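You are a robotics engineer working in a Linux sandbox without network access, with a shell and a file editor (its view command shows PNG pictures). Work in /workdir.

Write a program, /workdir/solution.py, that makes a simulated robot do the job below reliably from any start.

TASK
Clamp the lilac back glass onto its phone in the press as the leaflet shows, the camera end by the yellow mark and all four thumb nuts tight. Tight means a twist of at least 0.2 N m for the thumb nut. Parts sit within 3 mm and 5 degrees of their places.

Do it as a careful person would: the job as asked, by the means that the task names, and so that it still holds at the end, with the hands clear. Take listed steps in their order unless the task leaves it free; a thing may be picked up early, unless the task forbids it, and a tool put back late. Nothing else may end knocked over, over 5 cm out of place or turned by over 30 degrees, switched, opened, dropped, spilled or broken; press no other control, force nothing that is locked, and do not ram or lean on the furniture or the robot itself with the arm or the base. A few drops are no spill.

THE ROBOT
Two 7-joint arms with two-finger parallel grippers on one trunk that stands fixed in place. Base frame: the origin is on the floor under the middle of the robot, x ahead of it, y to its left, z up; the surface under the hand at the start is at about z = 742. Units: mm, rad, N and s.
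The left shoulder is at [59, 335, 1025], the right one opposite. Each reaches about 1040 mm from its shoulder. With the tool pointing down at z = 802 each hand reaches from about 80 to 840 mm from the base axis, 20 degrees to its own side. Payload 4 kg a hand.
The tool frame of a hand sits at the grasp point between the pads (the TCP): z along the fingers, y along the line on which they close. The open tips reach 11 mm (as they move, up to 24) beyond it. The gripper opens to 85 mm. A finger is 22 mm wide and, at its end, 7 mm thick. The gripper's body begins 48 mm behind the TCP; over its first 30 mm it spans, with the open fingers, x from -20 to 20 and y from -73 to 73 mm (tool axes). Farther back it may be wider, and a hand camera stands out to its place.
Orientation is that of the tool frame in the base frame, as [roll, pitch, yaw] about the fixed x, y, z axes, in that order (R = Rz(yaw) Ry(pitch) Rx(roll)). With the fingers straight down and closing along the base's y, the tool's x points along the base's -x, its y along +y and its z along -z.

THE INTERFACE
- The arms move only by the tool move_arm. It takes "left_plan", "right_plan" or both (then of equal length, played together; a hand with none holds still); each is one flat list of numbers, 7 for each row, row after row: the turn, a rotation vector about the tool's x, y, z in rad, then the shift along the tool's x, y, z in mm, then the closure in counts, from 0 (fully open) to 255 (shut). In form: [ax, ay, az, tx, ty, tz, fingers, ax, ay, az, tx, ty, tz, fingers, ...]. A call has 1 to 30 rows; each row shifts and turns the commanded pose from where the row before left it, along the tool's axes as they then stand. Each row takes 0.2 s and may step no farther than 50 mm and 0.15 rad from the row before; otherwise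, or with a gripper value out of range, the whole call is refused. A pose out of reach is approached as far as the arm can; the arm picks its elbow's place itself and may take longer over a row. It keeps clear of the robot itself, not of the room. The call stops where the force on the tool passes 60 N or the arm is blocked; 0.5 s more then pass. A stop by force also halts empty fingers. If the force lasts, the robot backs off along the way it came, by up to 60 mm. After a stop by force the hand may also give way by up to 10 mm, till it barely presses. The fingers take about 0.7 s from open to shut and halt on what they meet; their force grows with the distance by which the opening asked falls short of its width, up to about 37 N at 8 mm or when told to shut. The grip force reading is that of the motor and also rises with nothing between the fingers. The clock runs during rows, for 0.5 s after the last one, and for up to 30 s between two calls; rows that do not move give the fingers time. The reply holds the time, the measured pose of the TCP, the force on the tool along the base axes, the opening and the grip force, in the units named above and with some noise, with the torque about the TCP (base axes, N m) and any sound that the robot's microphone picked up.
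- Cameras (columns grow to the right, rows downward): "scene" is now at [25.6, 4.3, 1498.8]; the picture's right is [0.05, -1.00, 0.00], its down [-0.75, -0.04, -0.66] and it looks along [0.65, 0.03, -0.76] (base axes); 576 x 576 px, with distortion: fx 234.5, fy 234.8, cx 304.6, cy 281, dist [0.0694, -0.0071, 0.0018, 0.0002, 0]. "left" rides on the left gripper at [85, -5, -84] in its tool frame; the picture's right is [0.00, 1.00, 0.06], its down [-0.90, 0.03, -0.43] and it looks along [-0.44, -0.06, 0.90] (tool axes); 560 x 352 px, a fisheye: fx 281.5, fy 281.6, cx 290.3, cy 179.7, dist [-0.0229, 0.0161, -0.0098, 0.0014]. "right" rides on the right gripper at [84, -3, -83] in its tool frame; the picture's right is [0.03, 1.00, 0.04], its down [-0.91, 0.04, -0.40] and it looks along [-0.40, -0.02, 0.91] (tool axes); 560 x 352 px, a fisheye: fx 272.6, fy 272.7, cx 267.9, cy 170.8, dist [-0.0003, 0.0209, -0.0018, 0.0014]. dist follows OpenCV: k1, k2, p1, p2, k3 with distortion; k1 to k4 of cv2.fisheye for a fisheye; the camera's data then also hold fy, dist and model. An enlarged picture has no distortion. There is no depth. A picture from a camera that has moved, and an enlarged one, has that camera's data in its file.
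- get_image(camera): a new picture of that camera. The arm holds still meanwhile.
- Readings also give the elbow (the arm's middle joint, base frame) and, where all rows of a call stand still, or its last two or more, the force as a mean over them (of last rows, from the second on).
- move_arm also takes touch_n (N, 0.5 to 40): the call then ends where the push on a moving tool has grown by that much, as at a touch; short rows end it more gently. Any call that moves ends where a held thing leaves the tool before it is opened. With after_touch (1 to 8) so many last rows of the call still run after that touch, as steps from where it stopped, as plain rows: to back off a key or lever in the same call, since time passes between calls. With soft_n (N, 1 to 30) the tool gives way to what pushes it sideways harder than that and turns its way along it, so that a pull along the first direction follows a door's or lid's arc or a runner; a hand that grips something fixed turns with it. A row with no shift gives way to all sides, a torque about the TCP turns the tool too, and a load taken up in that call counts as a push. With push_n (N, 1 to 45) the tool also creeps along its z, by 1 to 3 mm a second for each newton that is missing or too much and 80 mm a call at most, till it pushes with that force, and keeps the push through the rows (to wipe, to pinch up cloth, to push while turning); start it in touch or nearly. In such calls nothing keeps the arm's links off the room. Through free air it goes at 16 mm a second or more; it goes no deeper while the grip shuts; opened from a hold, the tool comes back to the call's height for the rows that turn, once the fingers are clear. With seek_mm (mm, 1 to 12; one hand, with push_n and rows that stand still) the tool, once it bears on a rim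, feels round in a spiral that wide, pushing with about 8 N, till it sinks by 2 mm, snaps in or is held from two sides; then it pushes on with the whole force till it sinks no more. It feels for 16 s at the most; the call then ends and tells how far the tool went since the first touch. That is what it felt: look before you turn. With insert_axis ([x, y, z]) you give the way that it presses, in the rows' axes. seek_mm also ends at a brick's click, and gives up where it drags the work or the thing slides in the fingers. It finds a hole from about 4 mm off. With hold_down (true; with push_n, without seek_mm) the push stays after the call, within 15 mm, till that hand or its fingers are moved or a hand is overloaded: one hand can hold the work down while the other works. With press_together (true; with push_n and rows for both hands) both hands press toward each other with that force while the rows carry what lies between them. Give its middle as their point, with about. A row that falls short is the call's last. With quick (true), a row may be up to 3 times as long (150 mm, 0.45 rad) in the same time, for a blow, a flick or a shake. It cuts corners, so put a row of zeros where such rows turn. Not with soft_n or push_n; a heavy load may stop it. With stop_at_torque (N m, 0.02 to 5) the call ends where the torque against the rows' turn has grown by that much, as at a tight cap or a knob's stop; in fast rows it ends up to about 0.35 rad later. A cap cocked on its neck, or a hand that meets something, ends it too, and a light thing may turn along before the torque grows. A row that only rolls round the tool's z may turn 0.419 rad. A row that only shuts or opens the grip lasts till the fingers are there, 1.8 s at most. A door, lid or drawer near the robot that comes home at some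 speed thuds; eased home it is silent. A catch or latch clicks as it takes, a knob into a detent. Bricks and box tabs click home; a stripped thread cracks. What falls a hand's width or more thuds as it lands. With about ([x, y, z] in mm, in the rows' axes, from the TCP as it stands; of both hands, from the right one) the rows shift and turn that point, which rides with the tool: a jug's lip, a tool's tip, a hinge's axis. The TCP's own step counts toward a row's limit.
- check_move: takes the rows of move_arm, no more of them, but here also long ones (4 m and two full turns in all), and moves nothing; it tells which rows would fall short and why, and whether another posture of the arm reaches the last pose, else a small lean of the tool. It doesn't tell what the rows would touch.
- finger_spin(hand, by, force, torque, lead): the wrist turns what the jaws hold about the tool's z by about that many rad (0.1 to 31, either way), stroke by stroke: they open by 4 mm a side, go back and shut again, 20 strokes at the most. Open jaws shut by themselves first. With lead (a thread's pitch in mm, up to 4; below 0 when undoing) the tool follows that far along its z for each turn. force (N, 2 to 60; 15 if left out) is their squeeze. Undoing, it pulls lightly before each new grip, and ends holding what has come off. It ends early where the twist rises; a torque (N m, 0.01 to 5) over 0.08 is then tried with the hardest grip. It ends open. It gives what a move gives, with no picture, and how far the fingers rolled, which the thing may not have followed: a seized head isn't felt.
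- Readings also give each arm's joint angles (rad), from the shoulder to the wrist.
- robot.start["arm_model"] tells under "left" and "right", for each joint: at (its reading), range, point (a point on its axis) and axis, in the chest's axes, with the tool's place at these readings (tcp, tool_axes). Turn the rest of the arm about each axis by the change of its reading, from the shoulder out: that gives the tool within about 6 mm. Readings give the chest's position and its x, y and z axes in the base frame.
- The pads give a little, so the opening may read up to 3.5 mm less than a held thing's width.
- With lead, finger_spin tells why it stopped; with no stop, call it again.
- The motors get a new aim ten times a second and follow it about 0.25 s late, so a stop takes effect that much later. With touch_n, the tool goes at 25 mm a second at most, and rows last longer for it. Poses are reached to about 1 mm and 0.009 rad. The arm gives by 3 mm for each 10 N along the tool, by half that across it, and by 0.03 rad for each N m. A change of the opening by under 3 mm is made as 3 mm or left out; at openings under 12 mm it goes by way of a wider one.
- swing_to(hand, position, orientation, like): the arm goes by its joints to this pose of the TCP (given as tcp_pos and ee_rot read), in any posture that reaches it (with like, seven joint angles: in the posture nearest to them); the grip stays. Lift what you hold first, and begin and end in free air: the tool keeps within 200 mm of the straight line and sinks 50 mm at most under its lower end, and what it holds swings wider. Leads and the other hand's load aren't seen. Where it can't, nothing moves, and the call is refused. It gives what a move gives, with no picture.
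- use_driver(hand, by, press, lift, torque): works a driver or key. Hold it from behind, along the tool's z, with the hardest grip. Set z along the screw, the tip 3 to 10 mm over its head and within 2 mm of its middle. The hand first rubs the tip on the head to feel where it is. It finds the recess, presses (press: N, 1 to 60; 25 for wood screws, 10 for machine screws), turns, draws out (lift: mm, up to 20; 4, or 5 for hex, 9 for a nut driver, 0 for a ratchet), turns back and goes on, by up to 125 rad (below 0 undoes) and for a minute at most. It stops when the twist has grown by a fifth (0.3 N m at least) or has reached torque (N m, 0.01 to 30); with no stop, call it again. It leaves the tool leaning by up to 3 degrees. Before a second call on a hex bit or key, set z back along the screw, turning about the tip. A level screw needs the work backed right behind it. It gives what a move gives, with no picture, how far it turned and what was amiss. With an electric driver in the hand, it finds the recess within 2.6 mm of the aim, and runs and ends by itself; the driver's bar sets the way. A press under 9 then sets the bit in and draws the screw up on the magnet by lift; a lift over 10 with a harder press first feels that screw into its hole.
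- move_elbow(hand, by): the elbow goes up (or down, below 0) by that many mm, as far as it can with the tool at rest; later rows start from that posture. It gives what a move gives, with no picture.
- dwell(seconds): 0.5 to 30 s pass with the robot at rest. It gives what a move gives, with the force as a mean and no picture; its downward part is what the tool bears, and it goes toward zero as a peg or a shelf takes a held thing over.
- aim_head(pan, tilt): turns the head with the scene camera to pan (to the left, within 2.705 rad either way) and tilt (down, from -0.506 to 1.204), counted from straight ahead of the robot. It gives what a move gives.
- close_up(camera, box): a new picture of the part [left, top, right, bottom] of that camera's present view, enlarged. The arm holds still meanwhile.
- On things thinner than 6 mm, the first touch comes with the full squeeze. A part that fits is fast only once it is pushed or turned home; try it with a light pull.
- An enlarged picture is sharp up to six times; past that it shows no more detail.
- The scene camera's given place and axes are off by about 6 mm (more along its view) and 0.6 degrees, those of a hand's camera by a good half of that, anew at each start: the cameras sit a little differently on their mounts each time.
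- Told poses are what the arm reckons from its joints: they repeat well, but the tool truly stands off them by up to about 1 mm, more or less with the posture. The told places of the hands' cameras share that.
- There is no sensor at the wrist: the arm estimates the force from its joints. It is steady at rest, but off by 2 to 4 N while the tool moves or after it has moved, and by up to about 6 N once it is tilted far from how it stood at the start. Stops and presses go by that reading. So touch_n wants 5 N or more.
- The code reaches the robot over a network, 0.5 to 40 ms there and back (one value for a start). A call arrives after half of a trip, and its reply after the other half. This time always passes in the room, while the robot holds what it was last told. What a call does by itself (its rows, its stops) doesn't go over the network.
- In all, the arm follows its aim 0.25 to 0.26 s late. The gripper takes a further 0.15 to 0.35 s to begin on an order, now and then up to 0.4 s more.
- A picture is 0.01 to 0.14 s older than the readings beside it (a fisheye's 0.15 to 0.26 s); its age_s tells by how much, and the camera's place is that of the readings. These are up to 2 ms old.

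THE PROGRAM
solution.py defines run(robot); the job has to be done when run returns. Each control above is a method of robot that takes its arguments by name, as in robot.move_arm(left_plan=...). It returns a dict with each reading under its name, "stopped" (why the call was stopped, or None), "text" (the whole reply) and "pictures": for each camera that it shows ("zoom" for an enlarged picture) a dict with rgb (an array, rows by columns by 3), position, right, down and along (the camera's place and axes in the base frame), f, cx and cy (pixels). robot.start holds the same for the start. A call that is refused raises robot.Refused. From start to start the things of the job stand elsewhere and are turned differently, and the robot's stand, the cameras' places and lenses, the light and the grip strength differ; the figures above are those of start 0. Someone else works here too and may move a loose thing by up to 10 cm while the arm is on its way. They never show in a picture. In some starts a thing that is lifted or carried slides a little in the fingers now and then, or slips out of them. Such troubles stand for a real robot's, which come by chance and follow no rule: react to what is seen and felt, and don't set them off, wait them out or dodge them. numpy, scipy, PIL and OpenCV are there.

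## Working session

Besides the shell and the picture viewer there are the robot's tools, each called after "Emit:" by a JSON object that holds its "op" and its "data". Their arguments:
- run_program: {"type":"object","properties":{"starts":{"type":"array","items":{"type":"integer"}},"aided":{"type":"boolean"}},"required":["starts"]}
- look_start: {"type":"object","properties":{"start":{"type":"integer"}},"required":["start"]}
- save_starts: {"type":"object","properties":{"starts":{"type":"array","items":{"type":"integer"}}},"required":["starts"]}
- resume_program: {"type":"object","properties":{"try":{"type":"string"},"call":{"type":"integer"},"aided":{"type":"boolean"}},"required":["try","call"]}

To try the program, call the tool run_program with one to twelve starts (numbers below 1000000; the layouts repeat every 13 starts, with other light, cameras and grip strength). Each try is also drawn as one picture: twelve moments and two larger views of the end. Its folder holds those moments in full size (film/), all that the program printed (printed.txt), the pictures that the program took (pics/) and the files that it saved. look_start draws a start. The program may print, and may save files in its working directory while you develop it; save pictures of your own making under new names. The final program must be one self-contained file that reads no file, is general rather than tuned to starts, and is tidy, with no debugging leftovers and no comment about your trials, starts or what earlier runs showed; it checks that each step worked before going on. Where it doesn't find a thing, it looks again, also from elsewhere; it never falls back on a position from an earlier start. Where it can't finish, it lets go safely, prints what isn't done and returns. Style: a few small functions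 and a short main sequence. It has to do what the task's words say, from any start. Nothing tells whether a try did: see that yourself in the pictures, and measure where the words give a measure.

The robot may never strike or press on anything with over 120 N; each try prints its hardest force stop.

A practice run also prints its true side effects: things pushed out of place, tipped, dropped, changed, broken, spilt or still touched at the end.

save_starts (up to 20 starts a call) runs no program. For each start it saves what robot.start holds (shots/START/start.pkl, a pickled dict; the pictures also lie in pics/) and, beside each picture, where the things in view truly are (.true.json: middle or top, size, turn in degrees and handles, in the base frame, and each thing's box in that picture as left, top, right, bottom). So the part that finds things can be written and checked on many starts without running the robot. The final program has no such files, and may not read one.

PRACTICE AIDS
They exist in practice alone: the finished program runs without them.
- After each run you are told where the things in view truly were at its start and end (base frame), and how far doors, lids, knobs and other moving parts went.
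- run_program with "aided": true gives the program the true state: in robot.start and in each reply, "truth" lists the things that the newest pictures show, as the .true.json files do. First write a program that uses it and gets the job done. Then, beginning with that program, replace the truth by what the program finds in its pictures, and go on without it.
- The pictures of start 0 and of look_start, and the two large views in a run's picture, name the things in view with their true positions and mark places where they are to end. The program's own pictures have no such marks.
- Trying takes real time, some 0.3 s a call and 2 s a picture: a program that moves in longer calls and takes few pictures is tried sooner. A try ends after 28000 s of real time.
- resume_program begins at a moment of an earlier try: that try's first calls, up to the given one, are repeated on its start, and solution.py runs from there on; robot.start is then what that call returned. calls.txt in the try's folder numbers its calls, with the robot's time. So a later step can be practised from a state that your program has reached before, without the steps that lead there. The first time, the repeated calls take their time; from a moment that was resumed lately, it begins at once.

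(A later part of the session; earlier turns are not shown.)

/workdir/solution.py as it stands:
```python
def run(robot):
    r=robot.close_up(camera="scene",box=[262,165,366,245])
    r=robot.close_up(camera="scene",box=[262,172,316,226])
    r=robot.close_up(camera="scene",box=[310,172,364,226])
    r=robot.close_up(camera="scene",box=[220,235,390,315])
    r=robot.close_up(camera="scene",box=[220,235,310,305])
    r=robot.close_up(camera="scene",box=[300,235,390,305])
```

View /workdir/view/layouts.png

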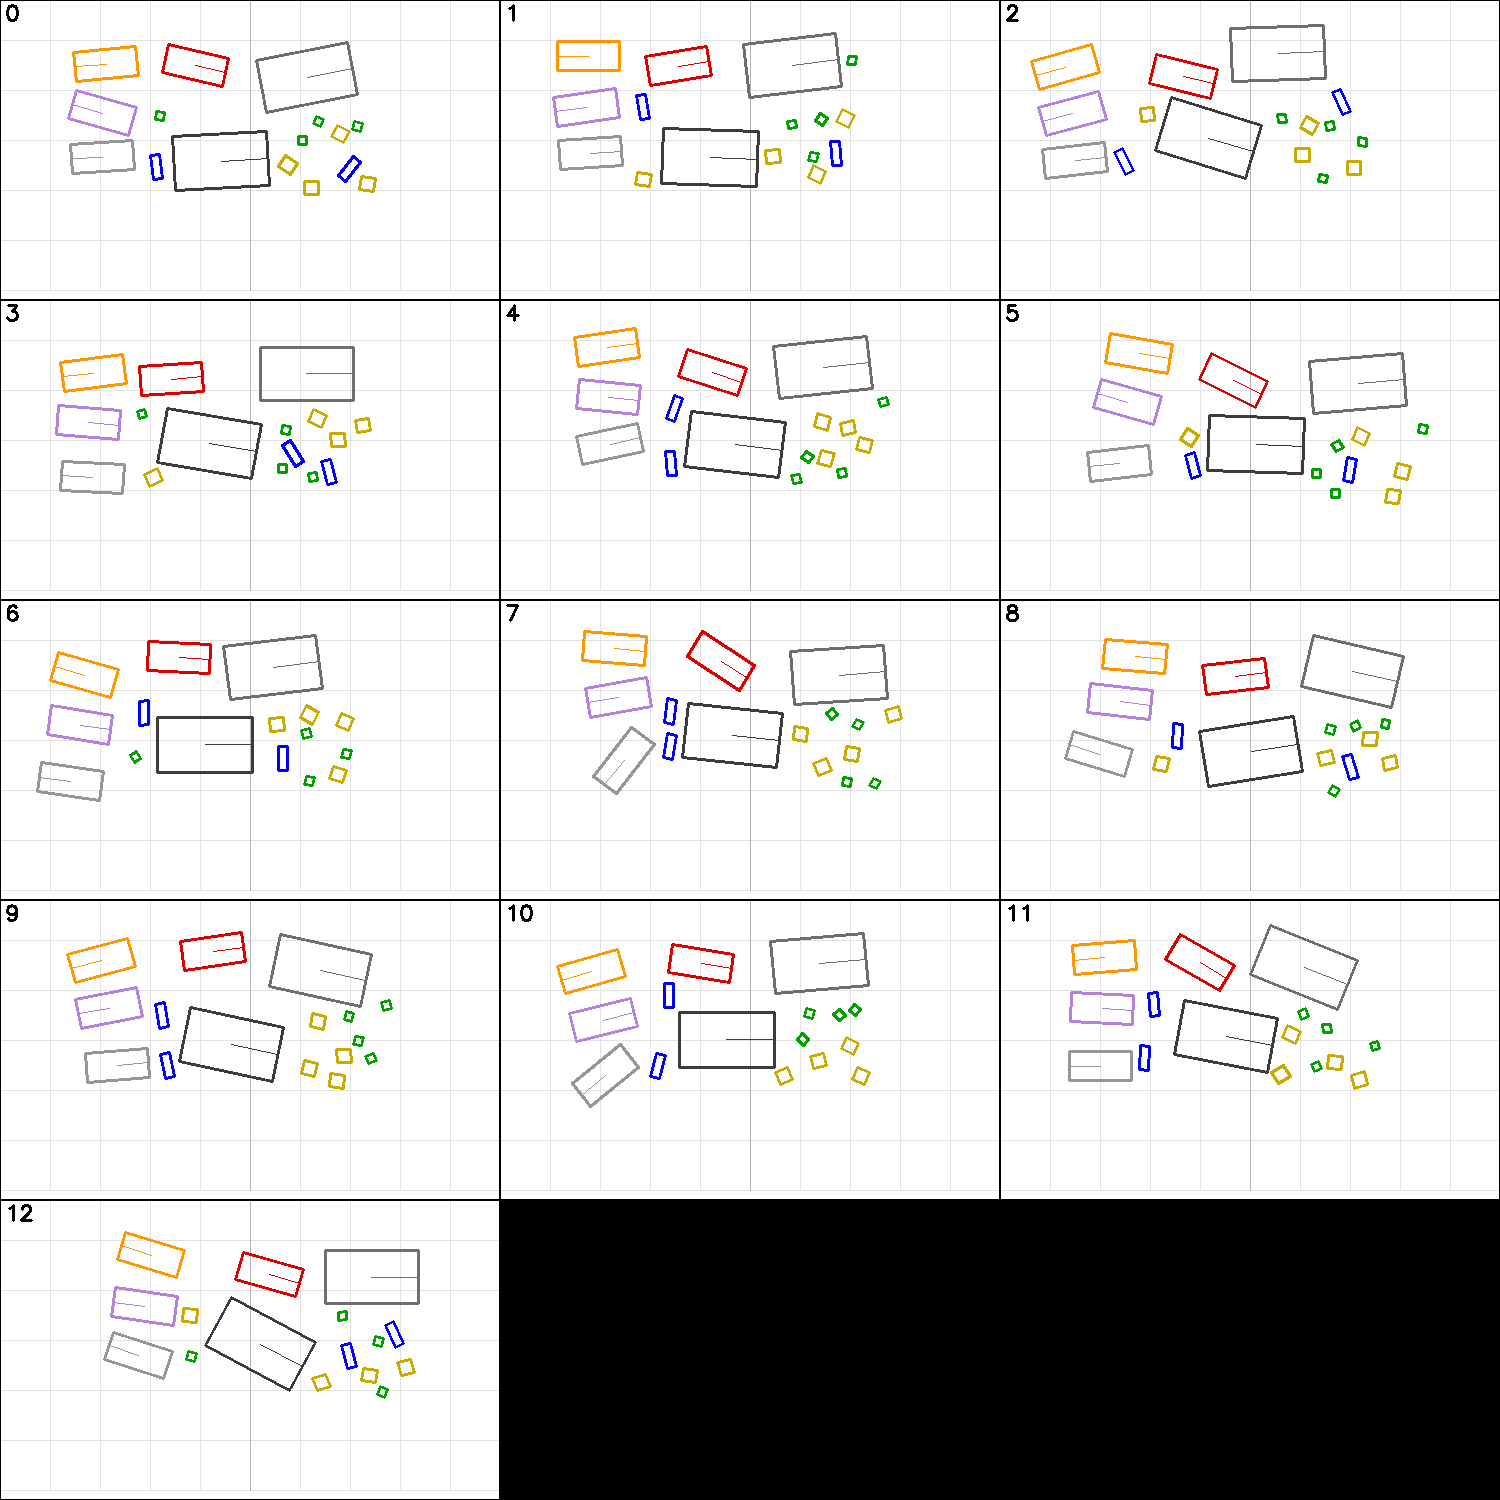

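View /workdir/view/scenes.png

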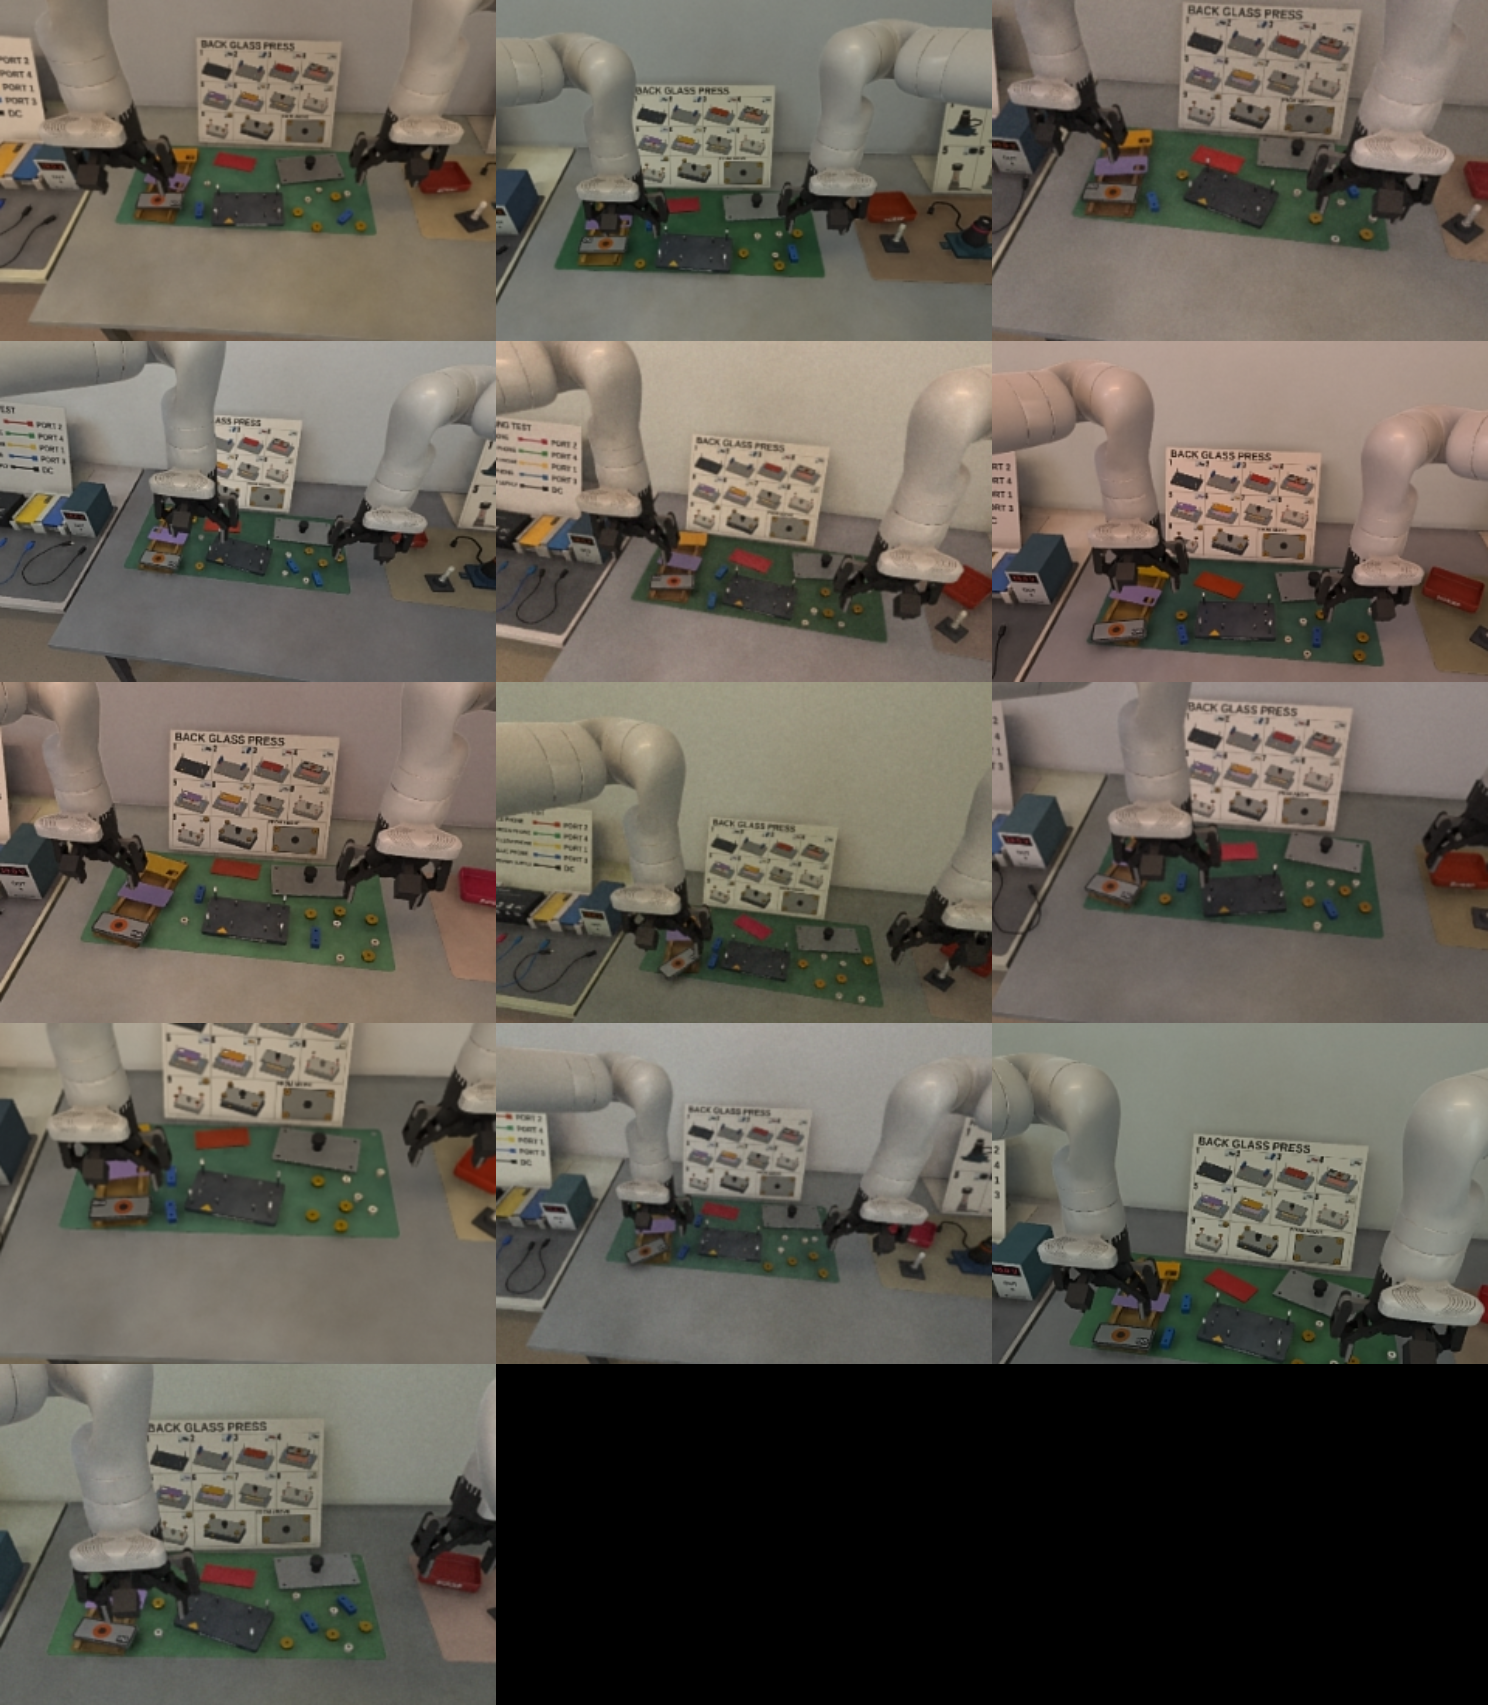

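```bash
cd /workdir; cat > dev/lib0.py <<'E'
import numpy as np, cv2, time, pickle
from scipy.spatial.transform import Rotation as Rot
SH={'left':np.array([59,335,1025.]),'right':np.array([59,-335,1025.])}
def ori(psi,t=0):
    psi=np.radians(psi);t=np.radians(t)
    c,s=np.cos(psi),np.sin(psi)
    return np.array([[np.cos(t)*c,np.cos(t)*s,np.sin(t)],[s,-c,0],[np.sin(t)*c,np.sin(t)*s,-np.cos(t)]]).T
LOG=[]
class Arm:
    def __init__(s,robot,name):
        s.robot=robot;s.n=name;s.g=0;s.take(robot.dwell(seconds=.5))
        p=robot.start['pictures'].get(name) if robot.start.get('pictures') else None
        if p is None: p=robot.get_image(camera=name)['pictures'][name]
        s.cam_p=s.R.T@(p['position']-s.p);s.cam_R=s.R.T@np.array([p['right'],p['down'],p['along']]).T;s.K=p
    def take(s,r):
        s.r=r;n=s.n;s.p=np.array(r[n+'_tcp_pos']);s.R=Rot.from_euler('xyz',r[n+'_ee_rot']).as_matrix();s.q=r[n+'_joint angles'];s.w=r[n+'_grip_width'];s.F=np.array(r[n+'_force']);return r
    def rows(s,rows,**k):
        return s.take(s.robot.move_arm(**{s.n+'_plan':[float(x) for r in rows for x in r]},**k))
    def go(s,p,R=None,step=40,hold=0,**k):
        R=s.R if R is None else R;p=np.array(p,float)
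        rel=Rot.from_matrix(s.R.T@R);q=rel.as_quat();tw=2*np.arctan2(q[2],q[3]);tw=(tw+np.pi)%(2*np.pi)-np.pi
        sg=1 if s.n=='left' else -1
        j=s.q[6]+sg*tw
        if abs(j)>np.pi: tw-=np.sign(tw)*2*np.pi
        sw=(rel*Rot.from_rotvec([0,0,-tw])).as_rotvec()
        n=int(max(np.linalg.norm(p-s.p)/step,np.hypot(tw,np.linalg.norm(sw))/.14))+1
        rows=[];P,Q=s.p,s.R
        for i in range(1,n+1):
            f=i/n;P2=s.p+(p-s.p)*f;Q2=s.R@(Rot.from_rotvec(sw*f)*Rot.from_rotvec([0,0,tw*f])).as_matrix()
            rows.append([*Rot.from_matrix(Q.T@Q2).as_rotvec(),*(Q.T@(P2-P)),s.g]);P,Q=P2,Q2
        rows+=[[0]*6+[s.g]]*hold
        for i in range(0,len(rows),30):
            r=s.rows(rows[i:i+30],**k)
            if r['stopped']:break
        print(s.n,'go',p.round(1),'err',(s.p-p).round(2),np.degrees(Rot.from_matrix(s.R@R.T).as_rotvec()).round(2),'F',s.F,'w',s.w,'t',r['t'],r['stopped'] or '')
        return r
    def grip(s,g,n=1):
        s.g=g;r=s.rows([[0]*6+[g]]*n);print('grip',g,s.w,r[s.n+'_gripper_force'],s.F);return r
    def view(s,target,psi,t,d):
        R=ori(psi,t);return s.go(np.array(target)-R@(s.cam_p+s.cam_R[:,2]*d),R,hold=2)
    def zoom(s,z,at=None,tag=''):
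        K=s.K;u,v=K['cx'],K['cy']
        if at is not None:
            c=s.cam_R.T@(s.R.T@(np.array(at)-s.p)-s.cam_p);r=np.hypot(c[0],c[1]);th=np.arctan2(r,c[2]);u+=K['f']*th*c[0]/r;v+=K['f']*th*c[1]/r
        w,h=280/z,176/z
        u=np.clip(u,w,560-w);v=np.clip(v,h,352-h)
        r=s.robot.close_up(camera=s.n,box=[int(u-w),int(v-h),int(u+w),int(v+h)])
        p=r['pictures']['zoom'];LOG.append(dict(p,tag=tag,tcp=s.p,R=s.R,hand=s.n,w=s.w,truth=r.get('truth')));return p
def dump(): pickle.dump(LOG,open('log.pkl','wb'))
def true(robot,name): return [t for t in robot.start['truth'] if name in t['name']]
E
cat > dev/e1.py <<'E'
def run(robot):
    t0=time.time()
    import os;print(os.getcwd(),os.path.exists('/workdir/dev'))
    L=Arm(robot,'left');Rr=Arm(robot,'right')
    b=np.array(true(robot,'press base')[0]['centre'])
    for psi,t,d in((-90,0,260),(0,25,260),(0,0,260),(90,0,260),(-90,25,260),(-20,50,260)):
        r=L.view(b,psi,t,d);print(L.q,list(r['pictures']),time.time()-t0);L.zoom(1.8,b);print(time.time()-t0)
    print(r['text'])
    for g in (50,100,150,200,230,255,0): L.grip(g)
    for nm in('phone','glass','windowed','plain'):
        c=np.array(true(robot,nm)[0]['centre']);L.view(c,0,25,200);L.zoom(2.2,c)
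    L.go([500,350,1000],ori(0,0))
    c=np.array(true(robot,'plate')[0]['centre']);Rr.view(c,0,25,260);Rr.zoom(1.8,c)
    c=np.array([680,-190,750]);Rr.view(c,0,25,200);Rr.zoom(1.8,c)
    Rr.view(c,0,60,200);Rr.zoom(2.5,c)
    print(time.time()-t0)
    dump()
E
cat dev/lib0.py dev/e1.py > solution.py
```

```text
(no output)
```

Emit:
{"op": "run_program", "data": {"starts": [0], "aided": true}}

```text
start 0: the program ran to its end; ended at 51 s after 36 calls; force stops 0; side effects: none; picture: runs/004_start0/film.png
truly, at the start (base frame, mm): press base middle [658.0, 58.0, 774.0], turned -87.0 degrees; plain silicone pad middle [849.0, 109.0, 747.0], turned -103.0 degrees; freshly glued phone middle [666.0, 295.0, 763.0], turned 93.0 degrees; lilac back glass middle [754.0, 295.0, 759.0], turned 75.0 degrees; windowed silicone pad middle [852.0, 288.0, 761.0], turned 95.0 degrees; pressure plate middle [825.0, -114.0, 766.0], turned -79.0 degrees; end stop middle [646.0, 187.0, 752.0], turned -83.0 degrees; end stop middle [642.0, -199.0, 752.0], turned -131.0 degrees; nylon spacer middle [699.0, -105.0, 749.0], turned -90.0 degrees; nylon spacer middle [737.0, -137.0, 749.0], turned -109.0 degrees; nylon spacer middle [727.0, -215.0, 749.0], turned -104.0 degrees; nylon spacer middle [748.0, 180.0, 749.0], turned -91.0 degrees; thumb nut middle [604.0, -123.0, 751.0], turned -88.0 degrees; thumb nut middle [712.0, -181.0, 751.0], turned -116.0 degrees; thumb nut middle [612.0, -235.0, 751.0], turned -99.0 degrees; thumb nut middle [650.0, -76.0, 751.0], turned -123.0 degrees
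truly, at the end (base frame, mm): press base middle [658.0, 58.0, 774.0], turned -87.0 degrees; plain silicone pad middle [849.0, 109.0, 747.0], turned -103.0 degrees; freshly glued phone middle [666.0, 295.0, 763.0], turned 93.0 degrees; lilac back glass middle [754.0, 295.0, 759.0], turned 75.0 degrees; windowed silicone pad middle [852.0, 288.0, 761.0], turned 95.0 degrees; pressure plate middle [825.0, -114.0, 766.0], turned -79.0 degrees; end stop middle [646.0, 187.0, 752.0], turned -83.0 degrees; end stop middle [642.0, -199.0, 752.0], turned -131.0 degrees; nylon spacer middle [699.0, -105.0, 749.0], turned -90.0 degrees; nylon spacer middle [737.0, -137.0, 749.0], turned -109.0 degrees; nylon spacer middle [727.0, -215.0, 749.0], turned -104.0 degrees; nylon spacer middle [748.0, 180.0, 749.0], turned -91.0 degrees; thumb nut middle [604.0, -123.0, 751.0], turned -88.0 degrees; thumb nut middle [712.0, -181.0, 751.0], turned -116.0 degrees; thumb nut middle [612.0, -235.0, 751.0], turned -99.0 degrees; thumb nut middle [650.0, -76.0, 751.0], turned -123.0 degrees
21  0.13] F [-1.9 -1.2 -1. ] w 85.3 t 14.0 
[0.466, 0.983, 0.316, 0.682, -0.264, 1.499, -1.841] [] 11.221381425857544
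11.842118740081787
left go [638.7  95.5 922.2] err [ 0.27 -0.18  0.05] [ 0.02  0.19 -0.1 ] F [ 0.4 -1.  -0.2] w 85.3 t 19.6 
[-0.093, 0.864, -0.579, 1.155, 0.012, 1.086, 1.283] [] 15.479124307632446
16.27765440940857
left go [560.7  72.9 892.4] err [-0.76  0.18  0.07] [0.23 0.02 0.25] F [-1.7 -1.1 -3.7] w 85.3 t 22.5 
[0.41, 0.555, -0.209, 2.229, -0.496, -0.564, 0.36] [] 18.36534285545349
18.94440531730652
t: 22.5
left_tcp_pos: [559.9, 73.1, 892.5]
left_ee_rot: [-3.136, -0.871, -0.349]
left_force: [-1.7, -1.1, -3.7]
left_mean force: [-1.68, -1.51, -3.24]
left_torque: [0.06, -0.65, -0.05]
left_grip_width: 85.3
left_gripper_force: 0.2
left_joint angles: [0.41, 0.555, -0.209, 2.229, -0.496, -0.564, 0.36]
left_elbow: [265.1, 246.9, 1383.0]
right_tcp_pos: [502.7, -206.8, 1032.8]
right_ee_rot: [-3.142, 0.0, 3.141]
right_force: [0.7, 0.1, 0.1]
right_mean force: [0.96, -0.14, -0.08]
right_torque: [0.05, 0.0, 0.01]
right_grip_width: 85.3
right_gripper_force: 0.1
right_joint angles: [-0.288, 0.527, -0.925, 1.412, 0.419, 1.407, 2.505]
right_elbow: [257.1, -397.0, 1391.2]
left joints allow a turn about the tool's z of: [5.585, -4.887]
chest position: [-0.1, 0.1, 1024.9]
chest axes: [[1.0, 0.0, 0.0], [0.0, 1.0, 0.0], [0.0, 0.0, 1.0]]
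head pan, tilt: [0.052, 0.857]
grip 50 68.3 0.0 [-2.1 -1.4 -2.1]
grip 100 52.4 0.0 [-1.9 -1.6 -2.3]
grip 150 35.4 0.0 [-1.9 -1.5 -2.2]
grip 200 18.4 0.1 [-1.9 -1.6 -2.1]
grip 230 8.8 0.0 [-2.1 -1.5 -2.2]
grip 255 0.0 29.8 [-2.1 -1.4 -2.3]
grip 0 85.3 0.1 [-2.1 -1.7 -2.4]
left go [627.5 278.9 851.2] err [ 0.26  0.97 -0.74] [-0.19 -0.21 -0.09] F [-1.6 -2.7 -0.9] w 85.3 t 33.1 
left go [715.5 278.9 847.2] err [ 0.16 -0.73 -1.04] [-0.29  0.31 -0.13] F [-1.3 -1.2 -4.3] w 85.3 t 34.7 
left go [813.5 271.9 849.2] err [0.06 0.17 0.06] [ 0.34  0.02 -0.07] F [-2.3 -1.3 -2.8] w 85.3 t 36.2 
left go [810.5  92.9 835.2] err [-0.04  0.17  0.26] [-0.08 -0.04  0.08] F [-1.9 -2.  -1.6] w 85.3 t 38.1 
left go [ 500.  350. 1000.] err [0.2 0.4 0.2] [-0.03 -0.34 -0.11] F [-1.5 -0.8 -0.1] w 85.3 t 41.0 
right go [ 779.  -124.   915.1] err [-0.2   0.08  0.02] [-0.08  0.08  0.08] F [-2.8  0.2  3.3] w 85.3 t 46.5 
right go [ 635.1 -198.7  839.1] err [-0.2   0.32 -0.31] [ 0.02 -0.1   0.24] F [ 0.  -0.5  2.7] w 85.3 t 48.4 
right go [ 592.1 -198.7  797.2] err [ 0.49  0.12 -0.54] [-0.02 -0.1  -0.26] F [-2.2 -0.6  5.8] w 85.3 t 50.7 
41.77773904800415
```

```bash
cd /workdir; head -12 runs/004_start0/printed.txt; ls runs/004_start0; cat > dev/mont.py <<'E'
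import sys,cv2,numpy as np
def mont(ims,out,cols=3,scale=1):
    ims=[cv2.imread(i) if isinstance(i,str) else i for i in ims]
    h=max(i.shape[0] for i in ims);w=max(i.shape[1] for i in ims)
    ims=[np.pad(i,((0,h-i.shape[0]),(0,w-i.shape[1]),(0,0))) for i in ims]
    while len(ims)%cols: ims.append(ims[0]*0)
    m=np.vstack([np.hstack(ims[i:i+cols]) for i in range(0,len(ims),cols)])
    if scale!=1: m=cv2.resize(m,None,fx=scale,fy=scale,interpolation=cv2.INTER_AREA if scale<1 else cv2.INTER_CUBIC)
    cv2.imwrite(out,m)
if __name__=='__main__': mont(sys.argv[3:],'/workdir/view/m.png',int(sys.argv[1]),float(sys.argv[2]))
E
python3 dev/mont.py 3 1 runs/004_start0/pics/*zoom.png; cat runs/004_start0/pics/*zoom.json | head -c 600
```

```text
/workdir/runs/004_start0 True
left go [638.7  29.4 924.1] err [-0.13  0.05 -0.71] [0.29 0.32 0.1 ] F [ 0.1 -1.2 -0.5] w 85.3 t 5.3 
[0.396, 0.965, -0.257, 0.733, 0.213, 1.468, 1.002] [] 3.395494222640991
4.252108097076416
left go [620.5  38.7 922.2] err [0.68 0.27 0.45] [-0.45 -0.1  -0.04] F [-1.3 -2.8 -2.5] w 85.3 t 8.7 
[0.742, 0.635, 0.253, 1.487, 0.12, 0.661, -0.648] [] 6.331510066986084
6.887094259262085
left go [686.6  38.7 924.1] err [-0.75 -0.03  0.29] [ 0.32 -0.29 -0.17] F [ 0.4 -0.6 -1.8] w 85.3 t 10.7 
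[0.454, 1.101, 0.096, 0.41, -0.079, 1.63, -0.412] [] 8.186497926712036
8.986395359039307
left go [677.3  86.6 924.1] err [0.33 0.55 0.29] [-0.17 -0.21  0.13] F [-1.9 -1.2 -1. ] w 85.3 t 14.0 
[0.466, 0.983, 0.316, 0.682, -0.264, 1.499, -1.841] [] 11.221381425857544
calls.txt
film
film.png
log.pkl
pics
printed.txt
solution.py
{"position": [644.4, -55.9, 1006.2], "right": [-0.9982, -0.0037, -0.0607], "down": [-0.0301, 0.8977, 0.4394], "along": [0.0529, 0.4404, -0.8963], "f": 427.8, "cx": 284.0, "cy": 282.2, "age_s": 0.2}{"position": [662.6, 45.2, 1033.8], "right": [0.0298, -0.9983, -0.0497], "down": [-0.9995, -0.0303, 0.0102], "along": [-0.0117, 0.0495, -0.9987], "f": 428.1, "cx": 284.0, "cy": 279.2, "age_s": 0.178}{"position": [770.4, 43.3, 1007.9], "right": [0.0007, -0.9975, -0.0696], "down": [-0.9037, -0.0305, 0.4273], "along": [-0.4283, 0.0626, -0.9015], "f": 428.0, "cx": 279.3, "cy": 281.2, "age_s": 0.189}{"pos
```

View /workdir/view/m.png

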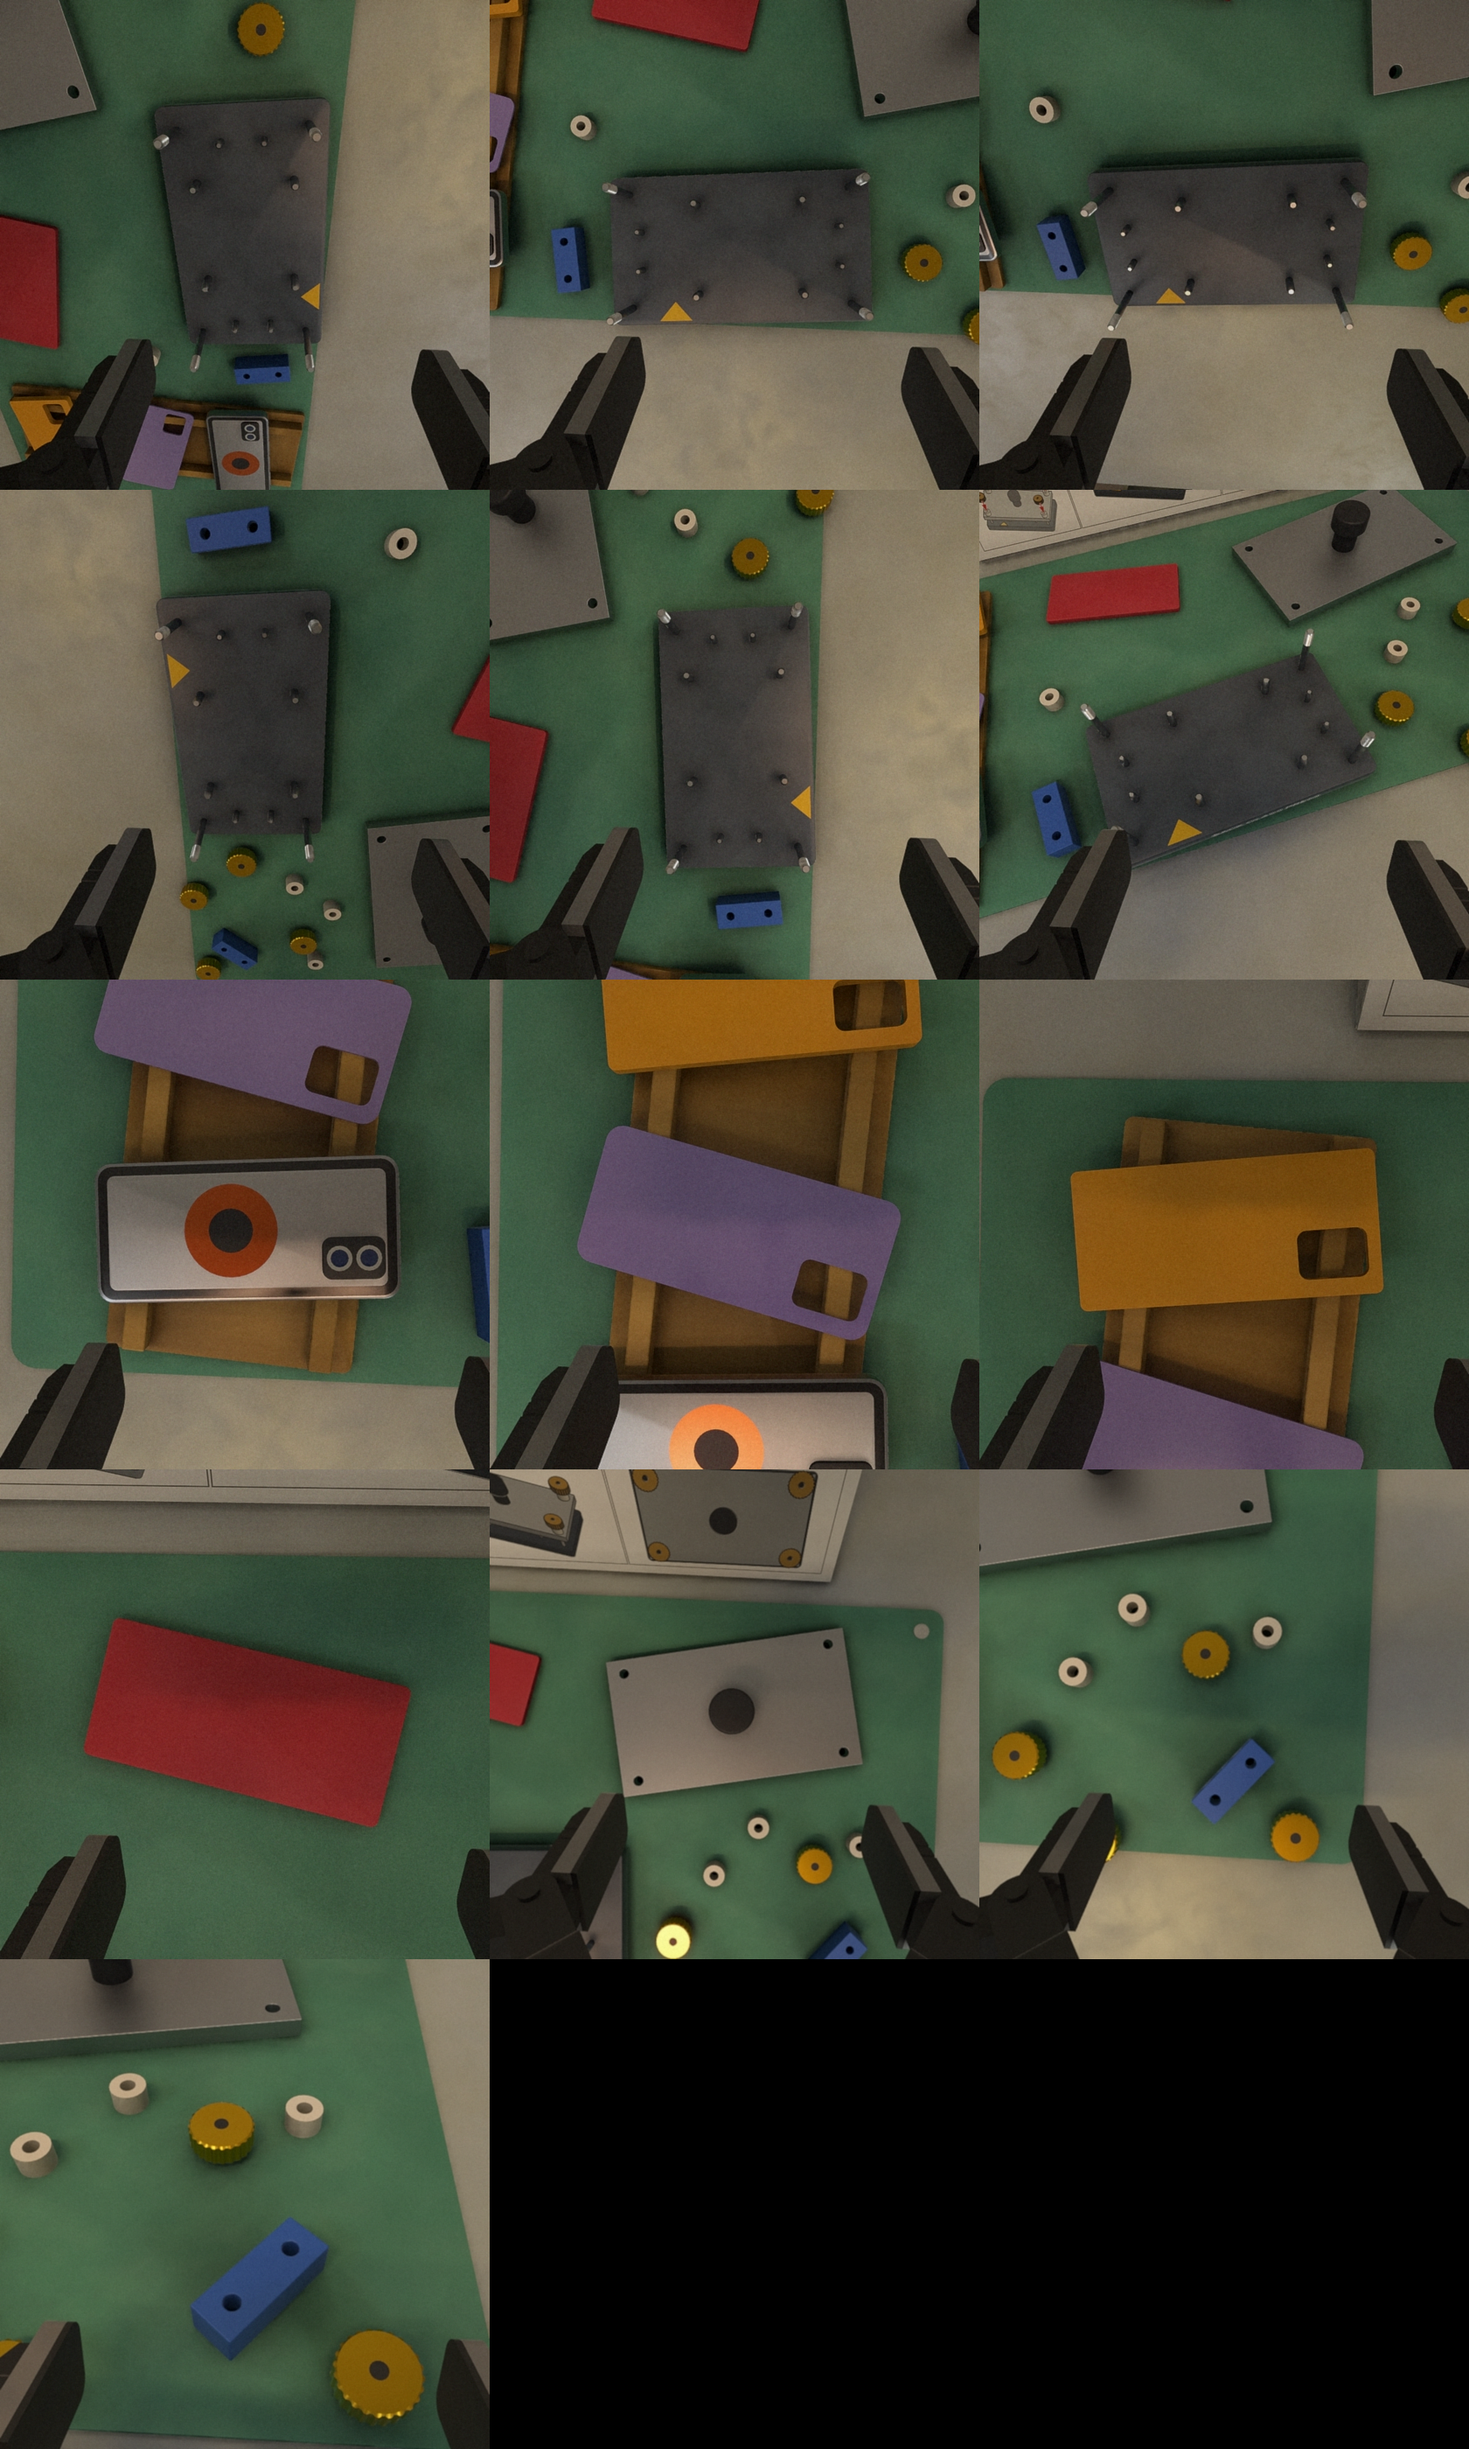

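```bash
cd /workdir; cat > dev/e2.py <<'E'
def run(robot):
    L=Arm(robot,'left')
    T=true(robot,'press base')[0];b=np.array(T['centre']);a=np.radians(T['yaw'])
    W=lambda x,y,z:np.array([b[0]+x*np.cos(a)-y*np.sin(a),b[1]+x*np.sin(a)+y*np.cos(a),744+z])
    L.view(W(-80,0,30),-20,65,230);L.zoom(6,W(-81,-41,45));L.zoom(6,W(-71,0,20));L.zoom(6,W(-38,-32,20))
    L.view([666,295,763],0,60,230);L.zoom(6,[666,250,763]);L.zoom(3,[666,295,763])
    L.go([560,200,850],ori(-90))
    for g in(0,80,200):
        L.grip(g);L.go([560,200,772],ori(-90),hold=2)
        L.go([560,200,745],ori(-90),step=1.5,touch_n=5)
        L.take(robot.dwell(seconds=.5));print('touch',g,L.p,L.F)
        for i in range(2):
            L.rows([[0,0,0,0,0,1,g]]+[[0]*6+[g]]*2);print('  deeper',L.p,L.F)
        L.rows([[0]*6+[g]]*2);print('  still',L.p,L.F)
        L.go([560,200,790],ori(-90))
    L.go([740,100,860],ori(-90),hold=2)
    for x in(742,746,750,760,780):
        r=L.go([x,100,830],ori(-90),hold=2);print(L.q,np.linalg.norm(L.p-L.R[:,2]*309.5-SH['left']))
    print([l for l in r['text'].split('\n') if not l.startswith(('left_','right_','chest'))])
    L.go([600,200,860],ori(-90))
    for k in range(3):
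        r=L.rows([[0,0,.3,0,0,0,200]]*5);print(L.q,r['stopped'],[l for l in r['text'].split('\n') if not l.startswith(('left_','right_','chest'))])
    r=L.rows([[0,0,-.3,0,0,0,200]]*12);print(L.q)
    L.go(W(-81,-41,110),ori(-87),hold=2);L.grip(180);L.go(W(-81,-41,50),ori(-87),hold=2);L.grip(255);L.zoom(1.5,L.p)
    r=L.go(L.p+[-20,0,0],step=2,touch_n=20)
    dump()
E
cat dev/lib0.py dev/e2.py > solution.py
```

```text
(no output)
```

Emit:
{"op": "run_program", "data": {"starts": [0], "aided": true}}

```text
start 0: the program ran to its end; ended at 69 s after 50 calls; force stops 0; side effects: pr base is still touched; picture: runs/005_start0/film.png
truly, at the start (base frame, mm): press base middle [658.0, 58.0, 774.0], turned -87.0 degrees; plain silicone pad middle [849.0, 109.0, 747.0], turned -103.0 degrees; freshly glued phone middle [666.0, 295.0, 763.0], turned 93.0 degrees; lilac back glass middle [754.0, 295.0, 759.0], turned 75.0 degrees; windowed silicone pad middle [852.0, 288.0, 761.0], turned 95.0 degrees; pressure plate middle [825.0, -114.0, 766.0], turned -79.0 degrees; end stop middle [646.0, 187.0, 752.0], turned -83.0 degrees; end stop middle [642.0, -199.0, 752.0], turned -131.0 degrees; nylon spacer middle [699.0, -105.0, 749.0], turned -90.0 degrees; nylon spacer middle [737.0, -137.0, 749.0], turned -109.0 degrees; nylon spacer middle [727.0, -215.0, 749.0], turned -104.0 degrees; nylon spacer middle [748.0, 180.0, 749.0], turned -91.0 degrees; thumb nut middle [604.0, -123.0, 751.0], turned -88.0 degrees; thumb nut middle [712.0, -181.0, 751.0], turned -116.0 degrees; thumb nut middle [612.0, -235.0, 751.0], turned -99.0 degrees; thumb nut middle [650.0, -76.0, 751.0], turned -123.0 degrees
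truly, at the end (base frame, mm): press base middle [650.0, 60.0, 774.0], turned -82.0 degrees; plain silicone pad middle [849.0, 109.0, 747.0], turned -103.0 degrees; freshly glued phone middle [666.0, 295.0, 763.0], turned 93.0 degrees; lilac back glass middle [754.0, 295.0, 759.0], turned 75.0 degrees; windowed silicone pad middle [852.0, 288.0, 761.0], turned 95.0 degrees; pressure plate middle [825.0, -114.0, 766.0], turned -79.0 degrees; end stop middle [646.0, 187.0, 752.0], turned -83.0 degrees; end stop middle [642.0, -199.0, 752.0], turned -131.0 degrees; nylon spacer middle [699.0, -105.0, 749.0], turned -90.0 degrees; nylon spacer middle [737.0, -137.0, 749.0], turned -109.0 degrees; nylon spacer middle [727.0, -215.0, 749.0], turned -104.0 degrees; nylon spacer middle [748.0, 180.0, 749.0], turned -91.0 degrees; thumb nut middle [604.0, -123.0, 751.0], turned -88.0 degrees; thumb nut middle [712.0, -181.0, 751.0], turned -116.0 degrees; thumb nut middle [612.0, -235.0, 751.0], turned -99.0 degrees; thumb nut middle [650.0, -76.0, 751.0], turned -123.0 degrees
0.1 -0.3] [ 0.    0.38 -0.18] F [-2.1 -1.8 -2.4] w 18.4 t 43.6 
left go [742. 100. 830.] err [-0.2 -0.1  0.1] [-0.   -0.21 -0.18] F [-2.7 -0.9  0.4] w 18.4 t 44.7 
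[0.391, 1.295, 0.525, 0.295, -0.501, 1.588, 1.33] 730.1381226444967
left go [746. 100. 830.] err [-0.1 -0.2 -0.1] [ 0.   -0.21  0.33] F [-2.1 -1.9 -0.5] w 18.4 t 45.8 
[0.37, 1.328, 0.524, 0.209, -0.506, 1.63, 1.3] 733.9715837409846
left go [750. 100. 830.] err [-0.8  1.  -0.3] [ 0.11  0.02 -0.18] F [-3.1 -0.9 -0.1] w 18.4 t 47.1 
[0.328, 1.396, 0.546, 0.026, -0.543, 1.724, 1.26] 737.993973525727
left go [760. 100. 830.] err [-10.8   0.9   0. ] [ 0.11  0.02 -0.18] F [-2.9 -1.  -0.1] w 18.4 t 47.8 
[0.328, 1.396, 0.546, 0.026, -0.543, 1.724, 1.26] 738.0722515130457
left go [780. 100. 830.] err [-29.6   1.   -0.2] [-0.   -0.21 -0.18] F [-4.  -1.8 -1.3] w 18.4 t 49.0 
[0.33, 1.393, 0.565, 0.037, -0.56, 1.714, 1.264] 737.7777457888941
['t: 49.0', 'left hand out of reach, approached as far as the arm can: row 1 (row 1: joint 4 at its end (1 is at the shoulder); short by 29.0 mm and 0.0 rad)', "left joints allow a turn about the tool's z of: [1.745, -4.363]", 'head pan, tilt: [0.052, 0.857]']
left go [600. 200. 860.] err [-0.6 -0.4 -0.7] [-0.29 -0.09 -0.18] F [-0.5 -0.6  0.8] w 18.4 t 51.4 
[-0.091, 0.843, -0.618, 1.347, 0.497, 1.105, 2.485] None ['t: 53.0', "left joints allow a turn about the tool's z of: [0.873, -6.283]", 'head pan, tilt: [0.052, 0.857]']
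[-0.297, 1.459, -1.826, 1.342, 1.515, 1.838, 3.058] None ['t: 55.2', 'left hand out of reach, approached as far as the arm can: row 4 (row 4: joint 7 at its end (1 is at the shoulder); short by 0.0 mm and 0.14 rad)', "left joints allow a turn about the tool's z of: [0.0, -6.283]", 'head pan, tilt: [0.052, 0.857]']
[-0.269, 1.539, -1.96, 1.346, 1.627, 1.953, 3.061] None ['t: 56.3', 'left hand out of reach, approached as far as the arm can: row 1 (row 1: joint 7 at its end (1 is at the shoulder); short by 0.0 mm and 0.297 rad)', "left joints allow a turn about the tool's z of: [0.0, -6.109]", 'head pan, tilt: [0.052, 0.857]']
[0.552, 0.801, 0.595, 1.386, -0.476, 1.098, 0.646]
left go [612.8 136.7 854. ] err [-0.42  0.06 -0.9 ] [ 0.41 -0.07 -0.38] F [-1.9 -1.3 -2.4] w 18.4 t 62.3 
grip 180 25.2 0.1 [-0.9 -1.  -1.5]
left go [612.8 136.7 794. ] err [0.18 0.76 0.2 ] [-0.1  -0.21  0.14] F [ 0.3  0.6 -1.3] w 25.2 t 64.5 
grip 255 5.4 36.1 [-2.   0.4 -0.9]
left go [592.  137.3 794.5] err [ 6.7 -1.6 -0.6] [-0.26 -0.42 -0.06] F [ 7.3 -4.8 -1.7] w 5.4 t 68.6
```

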